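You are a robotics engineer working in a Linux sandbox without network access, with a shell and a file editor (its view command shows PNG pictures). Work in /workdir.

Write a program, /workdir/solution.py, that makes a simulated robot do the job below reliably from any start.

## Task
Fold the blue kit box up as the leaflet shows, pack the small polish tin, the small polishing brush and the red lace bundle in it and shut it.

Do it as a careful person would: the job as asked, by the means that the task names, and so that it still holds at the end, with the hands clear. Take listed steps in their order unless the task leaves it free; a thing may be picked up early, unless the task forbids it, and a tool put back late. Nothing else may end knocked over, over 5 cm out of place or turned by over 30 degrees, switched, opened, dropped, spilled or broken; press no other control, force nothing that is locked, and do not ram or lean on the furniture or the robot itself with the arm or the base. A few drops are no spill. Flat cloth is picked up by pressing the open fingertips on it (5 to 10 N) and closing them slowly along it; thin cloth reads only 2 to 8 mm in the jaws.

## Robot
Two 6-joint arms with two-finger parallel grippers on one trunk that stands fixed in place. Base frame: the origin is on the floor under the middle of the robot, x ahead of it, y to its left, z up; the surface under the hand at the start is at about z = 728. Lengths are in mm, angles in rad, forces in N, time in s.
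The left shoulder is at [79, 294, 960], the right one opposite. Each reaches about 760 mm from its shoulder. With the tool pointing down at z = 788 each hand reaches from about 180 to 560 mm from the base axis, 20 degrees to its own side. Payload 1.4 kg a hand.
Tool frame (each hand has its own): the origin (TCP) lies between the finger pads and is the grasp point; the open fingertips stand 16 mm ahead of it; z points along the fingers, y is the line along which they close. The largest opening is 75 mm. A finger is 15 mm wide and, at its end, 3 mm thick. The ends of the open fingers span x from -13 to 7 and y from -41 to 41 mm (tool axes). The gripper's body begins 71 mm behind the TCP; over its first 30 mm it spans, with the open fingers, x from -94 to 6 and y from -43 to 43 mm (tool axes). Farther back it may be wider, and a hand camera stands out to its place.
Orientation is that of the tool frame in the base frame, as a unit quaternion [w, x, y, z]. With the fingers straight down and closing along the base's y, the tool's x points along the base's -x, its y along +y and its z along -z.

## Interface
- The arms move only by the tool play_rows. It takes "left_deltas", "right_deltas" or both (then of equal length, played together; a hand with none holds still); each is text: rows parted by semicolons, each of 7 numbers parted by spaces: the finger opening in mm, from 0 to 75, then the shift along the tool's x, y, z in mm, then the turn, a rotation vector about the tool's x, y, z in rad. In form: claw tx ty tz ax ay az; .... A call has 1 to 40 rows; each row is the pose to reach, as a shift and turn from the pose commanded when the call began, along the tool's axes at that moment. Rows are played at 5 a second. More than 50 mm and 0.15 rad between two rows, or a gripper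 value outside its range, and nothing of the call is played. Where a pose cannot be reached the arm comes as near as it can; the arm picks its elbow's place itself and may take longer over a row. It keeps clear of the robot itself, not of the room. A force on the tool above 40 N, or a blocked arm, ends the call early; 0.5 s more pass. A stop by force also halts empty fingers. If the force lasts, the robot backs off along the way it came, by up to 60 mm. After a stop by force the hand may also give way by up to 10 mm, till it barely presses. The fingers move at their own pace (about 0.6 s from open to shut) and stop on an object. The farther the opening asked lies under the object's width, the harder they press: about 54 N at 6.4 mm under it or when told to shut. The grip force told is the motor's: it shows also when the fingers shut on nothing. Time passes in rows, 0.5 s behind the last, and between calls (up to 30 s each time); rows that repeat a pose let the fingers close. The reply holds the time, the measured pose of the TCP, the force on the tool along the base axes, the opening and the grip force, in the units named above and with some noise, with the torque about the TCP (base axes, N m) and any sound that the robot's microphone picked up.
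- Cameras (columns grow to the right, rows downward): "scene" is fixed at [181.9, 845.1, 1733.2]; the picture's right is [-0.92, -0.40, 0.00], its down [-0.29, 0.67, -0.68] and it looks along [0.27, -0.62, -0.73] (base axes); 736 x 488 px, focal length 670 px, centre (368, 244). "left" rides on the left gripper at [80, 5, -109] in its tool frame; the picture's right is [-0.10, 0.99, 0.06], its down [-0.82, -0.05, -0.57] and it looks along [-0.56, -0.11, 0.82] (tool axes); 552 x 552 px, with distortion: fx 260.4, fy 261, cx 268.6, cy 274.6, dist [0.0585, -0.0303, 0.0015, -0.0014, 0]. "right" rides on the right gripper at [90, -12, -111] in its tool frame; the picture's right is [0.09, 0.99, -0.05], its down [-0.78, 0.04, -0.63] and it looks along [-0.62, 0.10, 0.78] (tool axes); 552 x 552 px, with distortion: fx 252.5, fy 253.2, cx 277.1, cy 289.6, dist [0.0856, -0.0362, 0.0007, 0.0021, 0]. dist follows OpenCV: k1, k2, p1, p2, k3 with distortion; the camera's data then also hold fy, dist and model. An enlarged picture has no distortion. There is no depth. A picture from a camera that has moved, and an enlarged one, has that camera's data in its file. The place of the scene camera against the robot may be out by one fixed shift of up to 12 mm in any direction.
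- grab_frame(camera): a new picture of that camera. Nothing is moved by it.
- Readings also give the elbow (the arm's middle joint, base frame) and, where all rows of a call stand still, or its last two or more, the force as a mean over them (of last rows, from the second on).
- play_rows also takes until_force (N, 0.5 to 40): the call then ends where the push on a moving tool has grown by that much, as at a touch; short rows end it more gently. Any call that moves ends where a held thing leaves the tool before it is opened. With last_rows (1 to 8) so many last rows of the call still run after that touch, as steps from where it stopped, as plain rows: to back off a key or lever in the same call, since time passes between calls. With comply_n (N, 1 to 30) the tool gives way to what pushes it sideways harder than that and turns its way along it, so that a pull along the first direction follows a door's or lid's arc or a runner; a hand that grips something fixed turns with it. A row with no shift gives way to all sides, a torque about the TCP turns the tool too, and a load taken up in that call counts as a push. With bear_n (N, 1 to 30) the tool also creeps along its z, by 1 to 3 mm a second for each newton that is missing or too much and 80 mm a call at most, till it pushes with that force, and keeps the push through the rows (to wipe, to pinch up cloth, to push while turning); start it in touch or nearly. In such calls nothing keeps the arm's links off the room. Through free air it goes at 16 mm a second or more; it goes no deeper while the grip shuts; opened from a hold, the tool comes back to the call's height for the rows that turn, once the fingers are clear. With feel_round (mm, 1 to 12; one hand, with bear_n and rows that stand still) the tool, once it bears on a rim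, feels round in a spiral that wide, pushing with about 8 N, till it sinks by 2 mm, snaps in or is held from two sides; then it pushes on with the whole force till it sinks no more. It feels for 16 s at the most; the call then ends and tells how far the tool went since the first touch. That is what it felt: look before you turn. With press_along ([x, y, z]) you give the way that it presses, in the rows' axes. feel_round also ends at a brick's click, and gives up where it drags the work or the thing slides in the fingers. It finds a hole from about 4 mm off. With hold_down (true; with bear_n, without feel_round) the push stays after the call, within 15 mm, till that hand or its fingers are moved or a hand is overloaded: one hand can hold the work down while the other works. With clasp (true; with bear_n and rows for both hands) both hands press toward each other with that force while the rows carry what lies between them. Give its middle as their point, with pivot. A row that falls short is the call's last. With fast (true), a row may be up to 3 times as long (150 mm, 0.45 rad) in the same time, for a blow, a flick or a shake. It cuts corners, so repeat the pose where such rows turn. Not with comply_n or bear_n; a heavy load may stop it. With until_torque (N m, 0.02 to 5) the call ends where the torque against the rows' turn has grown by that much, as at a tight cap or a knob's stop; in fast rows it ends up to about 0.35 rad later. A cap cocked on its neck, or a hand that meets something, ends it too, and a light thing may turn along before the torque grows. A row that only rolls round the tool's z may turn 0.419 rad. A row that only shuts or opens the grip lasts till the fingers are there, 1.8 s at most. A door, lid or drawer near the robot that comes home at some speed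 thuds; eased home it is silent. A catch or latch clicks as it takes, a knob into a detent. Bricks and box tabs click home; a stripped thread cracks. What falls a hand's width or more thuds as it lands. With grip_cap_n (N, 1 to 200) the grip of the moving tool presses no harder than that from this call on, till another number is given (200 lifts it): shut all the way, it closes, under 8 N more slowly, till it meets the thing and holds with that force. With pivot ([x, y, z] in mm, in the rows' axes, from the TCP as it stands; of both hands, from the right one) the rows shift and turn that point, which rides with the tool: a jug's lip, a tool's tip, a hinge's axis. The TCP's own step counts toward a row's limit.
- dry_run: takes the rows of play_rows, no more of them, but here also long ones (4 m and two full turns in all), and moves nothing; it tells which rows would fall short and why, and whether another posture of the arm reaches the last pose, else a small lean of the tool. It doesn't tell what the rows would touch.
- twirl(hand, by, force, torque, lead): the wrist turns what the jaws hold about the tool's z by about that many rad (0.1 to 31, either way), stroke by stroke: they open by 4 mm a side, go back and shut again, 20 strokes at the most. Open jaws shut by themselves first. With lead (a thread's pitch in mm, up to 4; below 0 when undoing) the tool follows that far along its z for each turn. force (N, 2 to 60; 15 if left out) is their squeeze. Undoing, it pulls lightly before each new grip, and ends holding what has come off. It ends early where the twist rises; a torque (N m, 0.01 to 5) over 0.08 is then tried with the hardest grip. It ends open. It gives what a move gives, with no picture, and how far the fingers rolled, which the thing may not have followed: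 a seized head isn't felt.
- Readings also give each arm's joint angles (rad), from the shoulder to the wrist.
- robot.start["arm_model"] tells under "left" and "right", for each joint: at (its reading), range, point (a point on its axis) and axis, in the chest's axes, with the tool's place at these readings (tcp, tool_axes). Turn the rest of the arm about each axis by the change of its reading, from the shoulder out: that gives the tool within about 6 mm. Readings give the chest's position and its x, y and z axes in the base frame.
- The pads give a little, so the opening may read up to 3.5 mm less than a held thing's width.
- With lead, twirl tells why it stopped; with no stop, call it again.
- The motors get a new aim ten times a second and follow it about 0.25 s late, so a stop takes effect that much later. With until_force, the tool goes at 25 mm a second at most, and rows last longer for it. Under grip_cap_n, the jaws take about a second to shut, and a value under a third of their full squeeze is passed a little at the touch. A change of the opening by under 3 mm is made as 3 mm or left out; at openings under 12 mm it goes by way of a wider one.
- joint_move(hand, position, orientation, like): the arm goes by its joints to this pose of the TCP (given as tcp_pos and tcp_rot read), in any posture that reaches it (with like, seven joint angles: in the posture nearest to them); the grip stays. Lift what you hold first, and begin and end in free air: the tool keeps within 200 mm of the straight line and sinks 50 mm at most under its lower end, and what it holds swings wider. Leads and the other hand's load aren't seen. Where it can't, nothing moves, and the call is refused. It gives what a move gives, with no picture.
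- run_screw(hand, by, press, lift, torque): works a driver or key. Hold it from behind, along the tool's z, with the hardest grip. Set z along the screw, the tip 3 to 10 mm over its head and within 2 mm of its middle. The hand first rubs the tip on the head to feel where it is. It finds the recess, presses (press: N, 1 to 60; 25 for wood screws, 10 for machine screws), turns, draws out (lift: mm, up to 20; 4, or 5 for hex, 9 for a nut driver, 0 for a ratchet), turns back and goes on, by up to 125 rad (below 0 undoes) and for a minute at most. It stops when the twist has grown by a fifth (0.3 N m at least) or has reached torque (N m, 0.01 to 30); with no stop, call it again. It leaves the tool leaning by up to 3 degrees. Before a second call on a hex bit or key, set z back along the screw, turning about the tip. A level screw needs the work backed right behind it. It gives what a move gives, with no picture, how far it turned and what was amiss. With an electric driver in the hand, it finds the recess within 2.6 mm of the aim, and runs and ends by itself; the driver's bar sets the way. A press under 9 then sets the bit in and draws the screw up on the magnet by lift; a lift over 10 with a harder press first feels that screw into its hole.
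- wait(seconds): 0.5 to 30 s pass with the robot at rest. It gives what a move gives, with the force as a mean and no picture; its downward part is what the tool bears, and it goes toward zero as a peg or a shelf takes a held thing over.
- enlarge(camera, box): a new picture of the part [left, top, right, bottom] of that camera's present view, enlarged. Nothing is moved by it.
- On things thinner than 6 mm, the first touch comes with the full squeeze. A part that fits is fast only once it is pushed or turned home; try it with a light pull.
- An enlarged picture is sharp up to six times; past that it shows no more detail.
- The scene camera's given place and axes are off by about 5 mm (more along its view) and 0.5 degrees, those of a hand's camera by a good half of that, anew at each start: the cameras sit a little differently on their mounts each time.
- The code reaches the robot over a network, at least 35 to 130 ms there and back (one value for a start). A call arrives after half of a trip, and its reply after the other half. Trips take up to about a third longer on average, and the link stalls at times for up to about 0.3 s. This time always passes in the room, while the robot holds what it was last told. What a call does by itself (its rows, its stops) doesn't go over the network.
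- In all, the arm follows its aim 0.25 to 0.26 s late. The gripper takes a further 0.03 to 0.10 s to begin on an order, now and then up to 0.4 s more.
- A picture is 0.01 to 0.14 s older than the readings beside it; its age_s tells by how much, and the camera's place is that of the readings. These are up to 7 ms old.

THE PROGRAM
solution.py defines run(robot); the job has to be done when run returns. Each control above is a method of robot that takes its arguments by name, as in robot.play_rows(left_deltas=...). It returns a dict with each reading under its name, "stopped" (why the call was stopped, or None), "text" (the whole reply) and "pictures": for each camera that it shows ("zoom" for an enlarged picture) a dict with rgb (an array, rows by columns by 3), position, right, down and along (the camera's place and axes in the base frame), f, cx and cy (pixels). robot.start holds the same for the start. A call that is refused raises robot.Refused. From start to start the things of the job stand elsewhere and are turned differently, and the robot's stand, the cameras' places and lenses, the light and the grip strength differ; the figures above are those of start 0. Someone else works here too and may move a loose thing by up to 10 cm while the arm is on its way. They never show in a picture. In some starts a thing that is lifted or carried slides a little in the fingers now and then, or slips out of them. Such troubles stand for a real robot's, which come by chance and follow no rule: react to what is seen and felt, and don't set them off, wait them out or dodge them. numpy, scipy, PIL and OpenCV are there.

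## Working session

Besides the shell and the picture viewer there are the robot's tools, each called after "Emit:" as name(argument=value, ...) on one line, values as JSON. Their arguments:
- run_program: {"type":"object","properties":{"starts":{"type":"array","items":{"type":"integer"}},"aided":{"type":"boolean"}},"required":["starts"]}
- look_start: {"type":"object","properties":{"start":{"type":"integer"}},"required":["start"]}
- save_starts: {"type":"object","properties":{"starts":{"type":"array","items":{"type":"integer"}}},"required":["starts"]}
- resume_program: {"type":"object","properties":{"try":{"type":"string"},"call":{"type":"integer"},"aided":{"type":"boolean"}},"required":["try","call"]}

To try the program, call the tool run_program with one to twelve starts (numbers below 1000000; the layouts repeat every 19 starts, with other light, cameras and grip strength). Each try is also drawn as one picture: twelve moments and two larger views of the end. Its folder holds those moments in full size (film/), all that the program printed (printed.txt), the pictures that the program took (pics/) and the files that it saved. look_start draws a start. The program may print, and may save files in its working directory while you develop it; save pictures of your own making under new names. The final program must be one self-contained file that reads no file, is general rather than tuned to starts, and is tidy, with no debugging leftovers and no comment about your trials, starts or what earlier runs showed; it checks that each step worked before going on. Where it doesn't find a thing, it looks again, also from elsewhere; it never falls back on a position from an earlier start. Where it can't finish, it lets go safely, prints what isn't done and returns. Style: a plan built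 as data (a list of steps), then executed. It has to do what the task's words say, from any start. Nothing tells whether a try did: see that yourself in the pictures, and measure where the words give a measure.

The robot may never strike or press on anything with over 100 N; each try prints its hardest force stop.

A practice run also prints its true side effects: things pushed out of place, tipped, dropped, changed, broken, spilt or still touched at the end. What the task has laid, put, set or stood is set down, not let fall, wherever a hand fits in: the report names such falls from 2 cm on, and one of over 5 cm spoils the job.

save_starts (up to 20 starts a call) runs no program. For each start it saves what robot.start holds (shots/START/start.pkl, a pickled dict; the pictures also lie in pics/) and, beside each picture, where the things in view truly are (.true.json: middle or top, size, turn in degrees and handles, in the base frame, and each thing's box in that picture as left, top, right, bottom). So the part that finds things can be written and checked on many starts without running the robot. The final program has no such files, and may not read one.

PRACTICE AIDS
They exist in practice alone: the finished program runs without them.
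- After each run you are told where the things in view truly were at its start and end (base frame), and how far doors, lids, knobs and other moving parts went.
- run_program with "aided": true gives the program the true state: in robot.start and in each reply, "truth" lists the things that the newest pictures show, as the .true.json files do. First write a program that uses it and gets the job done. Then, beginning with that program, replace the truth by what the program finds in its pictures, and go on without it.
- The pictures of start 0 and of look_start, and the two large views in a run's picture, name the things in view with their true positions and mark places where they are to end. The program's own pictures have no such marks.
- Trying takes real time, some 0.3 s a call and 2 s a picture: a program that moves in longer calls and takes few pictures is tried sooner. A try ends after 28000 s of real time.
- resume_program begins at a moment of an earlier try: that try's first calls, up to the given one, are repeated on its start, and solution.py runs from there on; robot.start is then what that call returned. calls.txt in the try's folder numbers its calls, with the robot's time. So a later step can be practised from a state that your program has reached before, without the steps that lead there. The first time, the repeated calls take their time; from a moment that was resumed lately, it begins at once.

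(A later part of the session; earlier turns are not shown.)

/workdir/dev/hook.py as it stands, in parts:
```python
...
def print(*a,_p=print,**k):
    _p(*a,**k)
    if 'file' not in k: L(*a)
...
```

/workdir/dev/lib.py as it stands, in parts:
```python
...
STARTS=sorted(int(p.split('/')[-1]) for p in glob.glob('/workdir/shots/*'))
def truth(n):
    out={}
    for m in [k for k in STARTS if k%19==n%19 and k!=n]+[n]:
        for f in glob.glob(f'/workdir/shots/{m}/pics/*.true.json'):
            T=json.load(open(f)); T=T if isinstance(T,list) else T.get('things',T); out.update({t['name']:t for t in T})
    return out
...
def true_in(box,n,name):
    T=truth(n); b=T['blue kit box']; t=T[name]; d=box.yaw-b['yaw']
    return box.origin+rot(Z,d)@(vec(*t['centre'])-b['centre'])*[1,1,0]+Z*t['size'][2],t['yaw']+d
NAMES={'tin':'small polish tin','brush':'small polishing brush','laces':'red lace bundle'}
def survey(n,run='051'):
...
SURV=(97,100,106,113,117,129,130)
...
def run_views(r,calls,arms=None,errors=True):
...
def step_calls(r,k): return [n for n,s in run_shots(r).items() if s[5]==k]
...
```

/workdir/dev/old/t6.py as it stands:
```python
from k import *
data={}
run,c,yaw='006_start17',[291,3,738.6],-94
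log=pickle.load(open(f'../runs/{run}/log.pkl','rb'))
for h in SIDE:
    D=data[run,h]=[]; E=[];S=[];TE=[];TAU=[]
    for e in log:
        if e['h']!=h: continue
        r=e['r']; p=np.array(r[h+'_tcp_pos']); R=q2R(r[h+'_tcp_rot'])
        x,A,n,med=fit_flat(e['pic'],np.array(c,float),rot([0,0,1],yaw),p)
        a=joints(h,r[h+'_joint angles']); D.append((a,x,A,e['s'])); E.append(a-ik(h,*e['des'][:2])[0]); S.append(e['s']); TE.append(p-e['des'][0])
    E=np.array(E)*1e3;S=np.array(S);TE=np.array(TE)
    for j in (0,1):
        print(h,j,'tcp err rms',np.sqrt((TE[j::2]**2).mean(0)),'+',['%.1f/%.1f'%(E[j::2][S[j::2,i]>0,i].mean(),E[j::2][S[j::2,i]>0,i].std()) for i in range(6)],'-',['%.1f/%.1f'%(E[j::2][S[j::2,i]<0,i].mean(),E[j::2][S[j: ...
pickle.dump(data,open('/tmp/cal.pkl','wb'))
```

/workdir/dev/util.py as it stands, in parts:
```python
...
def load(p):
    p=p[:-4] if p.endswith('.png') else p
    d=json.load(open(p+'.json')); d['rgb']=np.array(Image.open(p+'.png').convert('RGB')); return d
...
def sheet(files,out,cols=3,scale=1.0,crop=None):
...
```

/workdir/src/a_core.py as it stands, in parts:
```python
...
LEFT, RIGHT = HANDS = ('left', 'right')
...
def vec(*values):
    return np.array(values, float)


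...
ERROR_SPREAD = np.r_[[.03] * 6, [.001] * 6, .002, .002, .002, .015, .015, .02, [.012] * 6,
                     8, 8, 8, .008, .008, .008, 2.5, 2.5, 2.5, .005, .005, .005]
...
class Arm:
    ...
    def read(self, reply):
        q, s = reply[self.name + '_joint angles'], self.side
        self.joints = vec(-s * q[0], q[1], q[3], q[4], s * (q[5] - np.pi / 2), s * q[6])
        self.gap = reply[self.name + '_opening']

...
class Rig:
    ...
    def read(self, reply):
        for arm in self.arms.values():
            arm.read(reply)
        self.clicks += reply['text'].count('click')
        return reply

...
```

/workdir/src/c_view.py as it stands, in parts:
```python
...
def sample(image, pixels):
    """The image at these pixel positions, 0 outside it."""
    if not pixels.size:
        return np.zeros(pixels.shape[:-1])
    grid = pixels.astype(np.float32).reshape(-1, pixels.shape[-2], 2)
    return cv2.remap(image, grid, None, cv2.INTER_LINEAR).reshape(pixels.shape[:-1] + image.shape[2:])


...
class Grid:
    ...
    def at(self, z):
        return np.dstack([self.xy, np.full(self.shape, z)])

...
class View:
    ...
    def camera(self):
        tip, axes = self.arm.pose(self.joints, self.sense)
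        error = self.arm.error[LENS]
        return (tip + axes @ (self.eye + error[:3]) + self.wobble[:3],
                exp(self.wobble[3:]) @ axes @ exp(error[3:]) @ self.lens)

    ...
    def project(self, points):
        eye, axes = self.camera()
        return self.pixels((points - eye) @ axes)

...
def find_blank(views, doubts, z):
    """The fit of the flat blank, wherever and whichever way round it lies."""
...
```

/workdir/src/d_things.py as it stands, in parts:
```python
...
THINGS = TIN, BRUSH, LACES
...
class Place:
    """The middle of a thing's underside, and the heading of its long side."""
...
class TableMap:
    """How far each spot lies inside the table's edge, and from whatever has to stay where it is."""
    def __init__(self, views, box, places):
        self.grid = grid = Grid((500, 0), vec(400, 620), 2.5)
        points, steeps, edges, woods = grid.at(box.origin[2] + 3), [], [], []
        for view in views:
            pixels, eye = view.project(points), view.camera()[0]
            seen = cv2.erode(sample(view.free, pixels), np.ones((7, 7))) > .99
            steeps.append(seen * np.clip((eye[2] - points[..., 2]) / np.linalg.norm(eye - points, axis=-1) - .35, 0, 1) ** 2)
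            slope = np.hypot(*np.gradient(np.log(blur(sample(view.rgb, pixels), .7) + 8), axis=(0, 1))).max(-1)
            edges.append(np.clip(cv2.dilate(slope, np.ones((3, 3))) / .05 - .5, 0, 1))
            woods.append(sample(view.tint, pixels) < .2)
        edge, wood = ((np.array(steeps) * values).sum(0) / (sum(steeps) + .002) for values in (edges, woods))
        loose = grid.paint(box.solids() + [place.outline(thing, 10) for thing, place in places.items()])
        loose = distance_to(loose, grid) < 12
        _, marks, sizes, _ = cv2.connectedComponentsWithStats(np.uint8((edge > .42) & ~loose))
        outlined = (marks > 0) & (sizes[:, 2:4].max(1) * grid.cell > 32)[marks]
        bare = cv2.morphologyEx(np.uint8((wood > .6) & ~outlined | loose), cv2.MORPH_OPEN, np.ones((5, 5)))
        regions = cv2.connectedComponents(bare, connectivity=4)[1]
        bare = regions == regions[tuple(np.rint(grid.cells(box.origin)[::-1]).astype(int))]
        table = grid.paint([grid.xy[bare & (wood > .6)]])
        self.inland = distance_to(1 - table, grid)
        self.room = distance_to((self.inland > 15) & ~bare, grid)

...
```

```bash
cd /workdir && cut -c1-150 runs/053_start9/log.txt | grep -v 'exp_touch\|travel' | head -100
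```

```text
## 3 touch t=0 cpu 0
touch 0 [array([119.3,   1.2,   1.1]), array([121.1,   0.7,   1.4])]
touch 2 [array([119.3,   1.2,   1.1]), array([121.1,   0.7,   1.4])]
touch 4 [array([119.2,   1.7,   1. ]), array([121.4,   1. ,   1.4])]
touch 8 [array([119.6,   1.4,   0.3]), array([121.6,   1. ,   0.7])]
touch 16 [array([119.7,   0.9,  -0.5]), array([122. ,   1.1,   0.3])]
touch 4 [array([119.8,   0.9,   0.3]), array([121.7,   0.7,   0.8])]
  fit end [377.  -5. 734.] -105.7 err [-3.8 -1.1  0.5] 0.2 
## 4 drag t=117 cpu 0
    76 hold_down  r(119,-1,1 lag 0,1,2 F 0,0,-8 g60.1)
    77 exp_drag  r(118,0,1 lag -1,0,2 F -2,0,-8 g60.1)
mu 0.3 [377.  -5. 734.]
    78 exp_drag  r(116,0,1 lag 0,0,2 F -3,0,-8 g60.1)
mu 0.4 [377.  -4. 734.]
    79 exp_drag  r(111,-1,1 lag 4,1,2 F -4,0,-8 g60.1) box378,1,-105.7
mu 0.5 [378.   1. 734.]
    80 exp_drag  r(102,-1,2 lag 8,1,1 F -5,0,-8 g60.1) box381,9,-105.7
mu 0.6000000000000001 [381.   9. 734.]
    81 exp_drag  r(87,0,1 lag 13,0,2 F -6,0,-8 g60.1) box387,19,-106.8
mu 0.7000000000000002 [387.  19. 734.]
    82 ease_off  r(97,1,18 lag 3,-1,0 g60.1)
  fit end [386.  19. 734.] -106.8 err [-3.5 -1.2  0.4] -0.1 
## 5 turn t=138 cpu 1
    87 hold_down  r(119,0,2 lag 0,0,1 F 0,0,-6 g74.8)
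    88 exp_turn  r(120,2,2 lag 1,4,1 F 0,0,-6 g74.8)
    89 exp_turn  r(122,4,2 lag 1,8,1 F 0,0,-6 g74.6)
    90 exp_turn  r(126,13,2 lag -1,4,1 F 1,1,-6 g74.8) box391,13,-104.5
    91 exp_turn  r(129,22,1 lag -2,1,2 F 1,2,-6 g74.8) box395,10,-102.7
    92 exp_turn  r(130,28,2 lag -2,1,1 F 0,2,-6 g74.8) box397,8,-101.5
    93 exp_turn  r(132,35,2 lag -2,0,1 F 0,2,-6 g74.8) box400,6,-99.8
    94 exp_turn  r(132,35,2 lag -2,0,1 F 0,1,-6 g74.8)
    95 exp_turn  r(132,35,2 lag -2,0,1 F 0,1,-6 g74.8)
    96 ease_off  r(130,36,18 lag 0,-1,0 g75.0)
  fit end [400.   6. 734.] -99.8 err [-4.4 -1.7  0.5] -0.3 
## 6 fold the right side up t=162 cpu 2
    101 hold_down  l(35,-9,-6 lag -5,9,9 F 0,0,-28 g20.0)
    102 pry_side  r(152,-1,-1 lag -4,1,1 F 0,0,-3 g0.0)
    103 pry_side  r(139,0,-1 lag 0,0,1 F -10,0,-4 g0.0)
    104 pry_side  r(125,-1,32 lag 5,1,-3 F -11,0,-3 g0.0) rs=47
    105 pry_side  r(124,0,33 lag 6,0,-4 F -11,0,-3 g0.0) rs=50
    106 pry_side  r(124,0,33 lag 6,0,-4 F -11,0,-3 g0.0)
    107 pry_side  r(124,0,33 lag 6,0,-4 F -11,0,-3 g0.0)
    108 pry_side  r(149,0,15 lag 2,0,2 g0.0) rs=18
    109 fold_side  r(141,-1,16 lag -2,1,3 g29.9)
    110 fold_side  r(118,1,13 lag 1,-1,-1 F -1,0,0 g29.9)
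    111 fold_side  r(114,3,26 lag 5,-3,-8 F -1,0,5 g30.1) rs=33
    112 fold_side  r(110,2,33 lag 6,-2,-5 F -2,0,3 g30.1) rs=42
    113 fold_side  r(108,3,35 lag 1,-3,1 F -2,0,2 g30.4) rs=46
    114 fold_side  r(104,2,38 lag -5,-2,5 F -2,-1,3 g30.4) rs=55
    115 fold_side  r(89,2,44 lag -2,-2,1 F -4,-1,2 g30.4) rs=82
    116 fold_side  r(129,2,19 lag 1,-2,-1 g0.0) rs=40
    117 fold_side  r(123,0,24 lag 1,0,1 F -1,0,1 g0.0) rs=47
    118 fold_side  r(113,1,32 lag -1,-1,2 F -2,0,1 g0.0) rs=65
    119 fold_side  r(100,-1,35 lag -1,1,1 F -3,0,1 g0.0) rs=85
    120 fold_side  r(85,2,38 lag 2,-2,-3 F -4,0,0 g0.0) rs=108
    121 fold_side  r(73,3,33 lag 3,-3,-3 F -3,0,-2 g0.0) rs=127
    122 fold_side  r(66,2,28 lag 6,-2,-2 F -6,0,-7 g0.0) rs=139 rfe=-7 rbe=-7
    123 fold_side  r(65,2,25 lag 3,-2,-4 F -4,0,-7 g0.0) rs=142 rfe=-17 rbe=-17
    124 fold_side  r(64,2,24 lag 4,-2,-4 F -4,-1,-8 g0.0) rfe=-20 rbe=-20
    125 fold_side  r(65,2,24 lag 3,-2,-3 F -4,-1,-8 g0.0) rfe=-22 rbe=-22
    126 fold_side  r(65,2,24 lag 3,-2,-3 F -4,-1,-9 g0.0) rs=144
    127 fold_side  r(65,3,23 lag 3,-3,-2 F -4,-1,-9 g0.0)
    129 fold_side  r(116,-1,33 lag -1,1,1 g0.0) rs=86 rfe=-11 rbe=-11
    130 ease_off  l(31,0,17 lag -1,0,1 g20.0)
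  fit 133 [400.   6. 734.] -99.7 err [-4.5 -1.3  0.4] -0.3 rs=86 rfe=-11 rbe=-11
  fit end [400.   6. 734.] -99.7 err [-4.5 -1.3  0.4] -0.3 rs=86 rfe=-11 rbe=-11
## 7 fold the left side up t=230 cpu 3
    135 hold_down  r(38,-6,-5 lag -8,6,8 F 0,0,-28 g20.0)
    136 pry_side  l(150,1,-2 lag -2,-1,2 F 0,0,-3 g0.0)
    137 pry_side  l(139,1,-2 lag 1,-1,2 F -10,0,-4 g0.0)
    138 pry_side  l(125,1,30 lag 5,-1,-1 F -11,0,-3 g0.0) ls=44
    139 pry_side  l(125,1,30 lag 5,-1,-2 F -11,0,-3 g0.0)
    140 pry_side  l(125,1,31 lag 5,-1,-2 F -11,0,-3 g0.0)
    141 pry_side  l(125,1,31 lag 5,-1,-2 F -11,0,-3 g0.0)
    142 pry_side  l(150,1,15 lag 1,-1,2 g0.0) ls=18
    143 fold_side  l(141,-1,17 lag -2,1,2 g29.9)
    144 fold_side  l(120,1,12 lag -1,-1,1 F -1,0,0 g29.9)
    145 fold_side  l(112,-1,25 lag 6,1,-7 F -1,0,5 g30.1) ls=32
    146 fold_side  l(109,-1,29 lag 6,1,-2 F -2,0,4 g30.1) ls=40
    147 fold_side  l(106,-1,34 lag 2,1,3 F -2,0,4 g30.6) ls=47
    148 fold_side  l(99,-1,38 lag 0,1,5 F -3,0,3 g30.6) ls=62
    149 fold_side  l(87,-1,42 lag 1,1,3 F -3,0,2 g30.6) ls=87
    150 fold_side  l(128,-1,18 lag 2,1,0 g0.0) ls=42
    151 fold_side  l(123,-1,24 lag 1,1,1 F -1,0,1 g0.0) ls=47
    152 fold_side  l(111,0,33 lag 0,0,1 F -2,0,1 g0.0) ls=68
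    153 fold_side  l(100,-1,34 lag -1,1,2 F -3,0,1 g0.0) ls=85
    154 fold_side  l(86,1,36 lag 1,-1,-1 F -3,0,0 g0.0) ls=107
    155 fold_side  l(73,0,31 lag 3,0,-1 F -3,0,-2 g0.0) ls=128
    156 fold_side  l(67,0,26 lag 5,0,0 F -6,0,-6 g0.0) ls=137 lfe=-5 lbe=-5
    157 fold_side  l(66,0,24 lag 2,0,-3 F -4,0,-6 g0.0) ls=142 lfe=-15 lbe=-15
    158 fold_side  l(66,0,24 lag 2,0,-3 F -4,0,-7 g0.0)
    159 fold_side  l(66,0,24 lag 2,0,-3 F -4,0,-8 g0.0) lfe=-17 lbe=-17
    160 fold_side  l(66,0,24 lag 2,0,-3 F -4,0,-8 g0.0)
    161 fold_side  l(66,1,23 lag 2,-1,-2 F -4,0,-9 g0.0)
    163 fold_side  l(115,2,34 lag -1,-2,0 g0.0) ls=85 lfe=-8 lbe=-8
    164 ease_off  r(31,0,15 lag -1,0,3 g20.0)
  fit 167 [400.   5. 734.] -99.8 err [-4.7 -0.6  0.4] -0.4 rs=86 rfe=-11 rbe=-11 ls=85 lfe=-8 lbe=-8
  fit end [400.   5. 734.] -99.8 err [-4.5 -1.3  0.4] -0.3 rs=86 rfe=-11 rbe=-11 ls=85 lfe=-8 lbe=-8
## 8 fold the right front ear in t=299 cpu 3
## end t=299 calls 167
```

```bash
cd /workdir
cat dev/t6.py dev/t5.py; python3 - <<'E'
s=open('/workdir/src/d_things.py').read()
a=s.index("        points, steeps, edges, woods"); b=s.index("        loose = grid.paint")
s=s[:a]+'''        points, weights, lines, woods = grid.at(box.origin[2] + 4), [], [], []
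        for view in views:
            pixels, eye = view.project(points), view.camera()[0]
            seen = cv2.erode(sample(view.free, pixels), np.ones((9, 9))) > .99
            weights.append(seen * np.clip((eye[2] - points[..., 2]) / np.linalg.norm(eye - points, axis=-1) - .4, 0, .25))
            dark = cv2.morphologyEx(np.log(sample(view.rgb, pixels)[..., 0] + 8), cv2.MORPH_BLACKHAT, np.ones((7, 7)))
            lines.append(np.minimum(cv2.dilate(dark, np.ones((3, 3))) / .4, 1))
            woods.append(sample(view.tint, pixels) < .2)
        line, wood = ((np.array(weights) * values).sum(0) / (sum(weights) + .01) for values in (lines, woods))
'''+s[b:].replace('(edge > .42)','(line > .35)')
open('/workdir/src/d_things.py','w').write(s)
E
cat > dev/t5.py <<'E'
from lib import *
import os
def surv(n):
    f=f'/tmp/surv{n}.pkl'
    if os.path.exists(f): return pickle.load(open(f,'rb'))
    if isinstance(n,int): arms,views,box=survey(n)
    else: arms,views=run_views(n,step_calls(n,0)[:12]); box=find_blank(views,{a:np.diag(ERROR_SPREAD**2) for a in arms.values()},730).box
    pickle.dump((arms,views,box),open(f,'wb')); return arms,views,box
def mosaic(views,grid,z):
    p=grid.at(z); W=[sample(v.free,v.project(p))*((v.camera()[0][2]-z)/np.linalg.norm(v.camera()[0]-p,axis=-1))**12 for v in views]
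    return (sum(w[...,None]*sample(v.rgb,v.project(p)) for w,v in zip(W,views))/(sum(W)[...,None]+1e-9)).astype(np.uint8)
if __name__=='__main__':
  ims=[]
  for n in (*SURV,'52'):
    arms,views,box=surv(n); m=9 if n=='52' else n
    places={t:Place(*true_in(box,m,NAMES[k])) for t,k in zip(THINGS,NAMES)}
    T=TableMap(views,box,places); im=mosaic(views,T.grid,box.origin[2]+4)
    im[(T.room>0)&(T.room<4)]=(255,0,0); im[(T.inland>0)&(T.inland<4)]=(0,255,0); ims.append(im.transpose(1,0,2)[::-1,::-1].copy())
  sheet(ims,'/tmp/s.png',3,1)
E
cd dev && time python3 t5.py
```

```text
from lib import *
A=[];B=[]
for n in SURV:
    arms,views,box=survey(n); grid=Grid((500,0),vec(400,620),2.5); points=grid.at(box.origin[2]+4); S=[];E=[];K=[]
    for view in views:
        pixels, eye = view.project(points), view.camera()[0]
        seen = cv2.erode(sample(view.free, pixels), np.ones((7, 7))) > .99
        S.append(seen * np.clip((eye[2] - points[..., 2]) / np.linalg.norm(eye - points, axis=-1) - .4, 0, .25))
        l=np.log(blur(sample(view.rgb, pixels), .6) + 8)
        E.append(np.minimum(cv2.dilate(np.hypot(*np.gradient(l, axis=(0, 1))).max(-1),np.ones((3,3))),.2)/.2)
        K.append(np.minimum(cv2.dilate(cv2.morphologyEx(l[...,0],cv2.MORPH_BLACKHAT,np.ones((7,7))),np.ones((3,3))),.4)/.4)
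    for out,v in (A,E),(B,K): out.append(cv2.applyColorMap(np.uint8(255*(np.array(S)*v).sum(0)/(sum(S)+.002))[::-1],cv2.COLORMAP_TURBO)[...,::-1].copy())
sheet(A+B,'/tmp/s.png',7,.8)
from lib import *
ims=[]
for n in SURV:
    arms,views,box=survey(n); pl={th:Place(*true_in(box,n,NAMES[k])) for th,k in zip(THINGS,NAMES)}; t=TableMap(views,box,pl)
    im=np.dstack([np.clip(t.room*3+60*(t.room>0),0,255),np.clip(t.inland*2+60*(t.inland>0),0,200),t.grid.paint(box.solids())*255]).astype(np.uint8)[::-1]; ims.append(im)
sheet(ims,'/tmp/s.png',7,.8)
real	0m24.195s
user	0m30.740s
sys	0m1.063s
```

View /tmp/s.png

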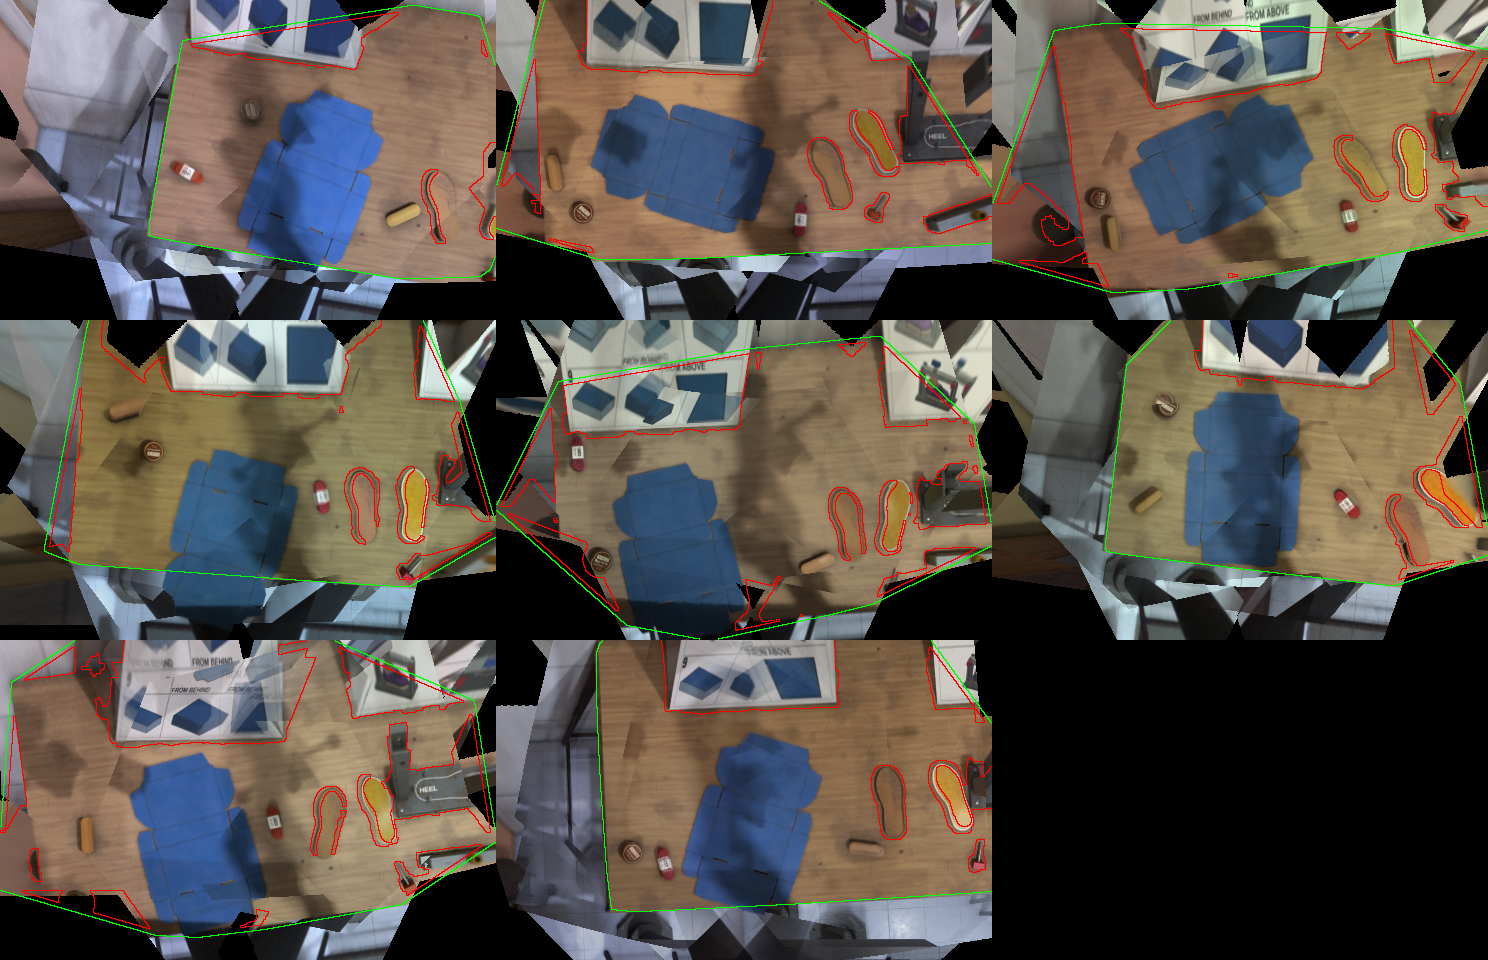

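```bash
cd /workdir/dev && python3 - <<'E'
from lib import *
seen={}
for n in STARTS:
    for k,t in truth(n).items():
        if 'blue kit' not in k and k not in NAMES.values(): seen.setdefault(k,{})[n%19]=t
for k,v in seen.items(): print(k,list(v),{a:b for a,b in list(v.values())[0].items() if a in('centre','top','size','foot_top_z')})
E
ls ../runs/051_start130/film | head -20; python3 -c "
from util import *
import glob
sheet([sorted(glob.glob('/workdir/runs/051_start%d/film/*'%n))[-1] for n in (130,100)],'/tmp/s.png',2,.9)"
```

```text
shaped foam pad [0, 2, 4, 5, 7, 12, 15, 18] {'centre': [496.0, -303.0, 733.0], 'size': [178.0, 67.0, 10.0], 'foot_top_z': [728.0, 738.0]}
red lock pin [5] {'centre': [392.0, -337.0, 737.0], 'size': [28.0, 65.0, 18.0], 'foot_top_z': [728.0, 746.0]}
00_0s.png
01_0s.png
02_6s.png
03_6s.png
04_6s.png
05_6s.png
06_15s.png
07_15s.png
08_15s.png
09_15s.png
10_15s.png
11_15s.png
```

View /tmp/s.png

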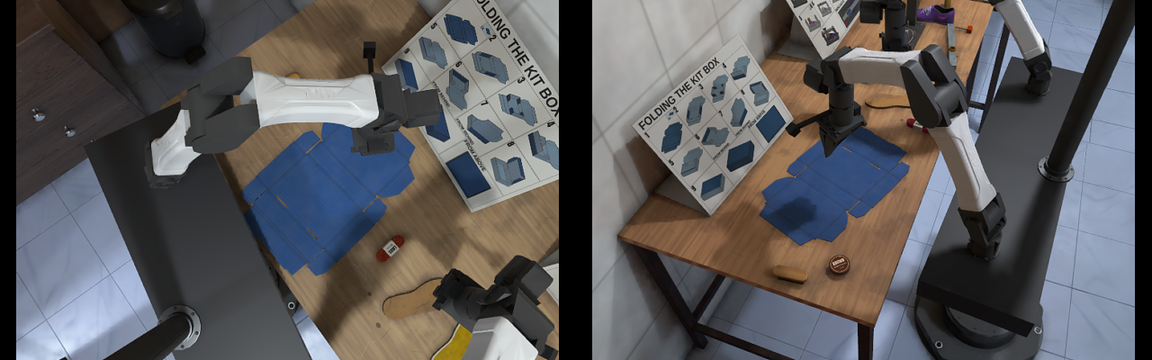

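```bash
cd /workdir/dev && python3 - <<'E'
from t5 import *
ims=[]
for n,P in ((130,(520,-385)),(100,(520,-435))):
  arms,views,box=surv(n)
  for v in [v for v in views if v.arm.name==RIGHT][1:3]:
    im=np.uint8(v.rgb).copy()
    for z in range(0,301,50):
        p=v.project(vec(*P,box.origin[2]+z)); cv2.circle(im,tuple(int(x) for x in p),3,(255,0,0),-1)
    ims.append(im)
sheet(ims,'/tmp/s.png',4,.7)
E
```

```text
(no output)
```

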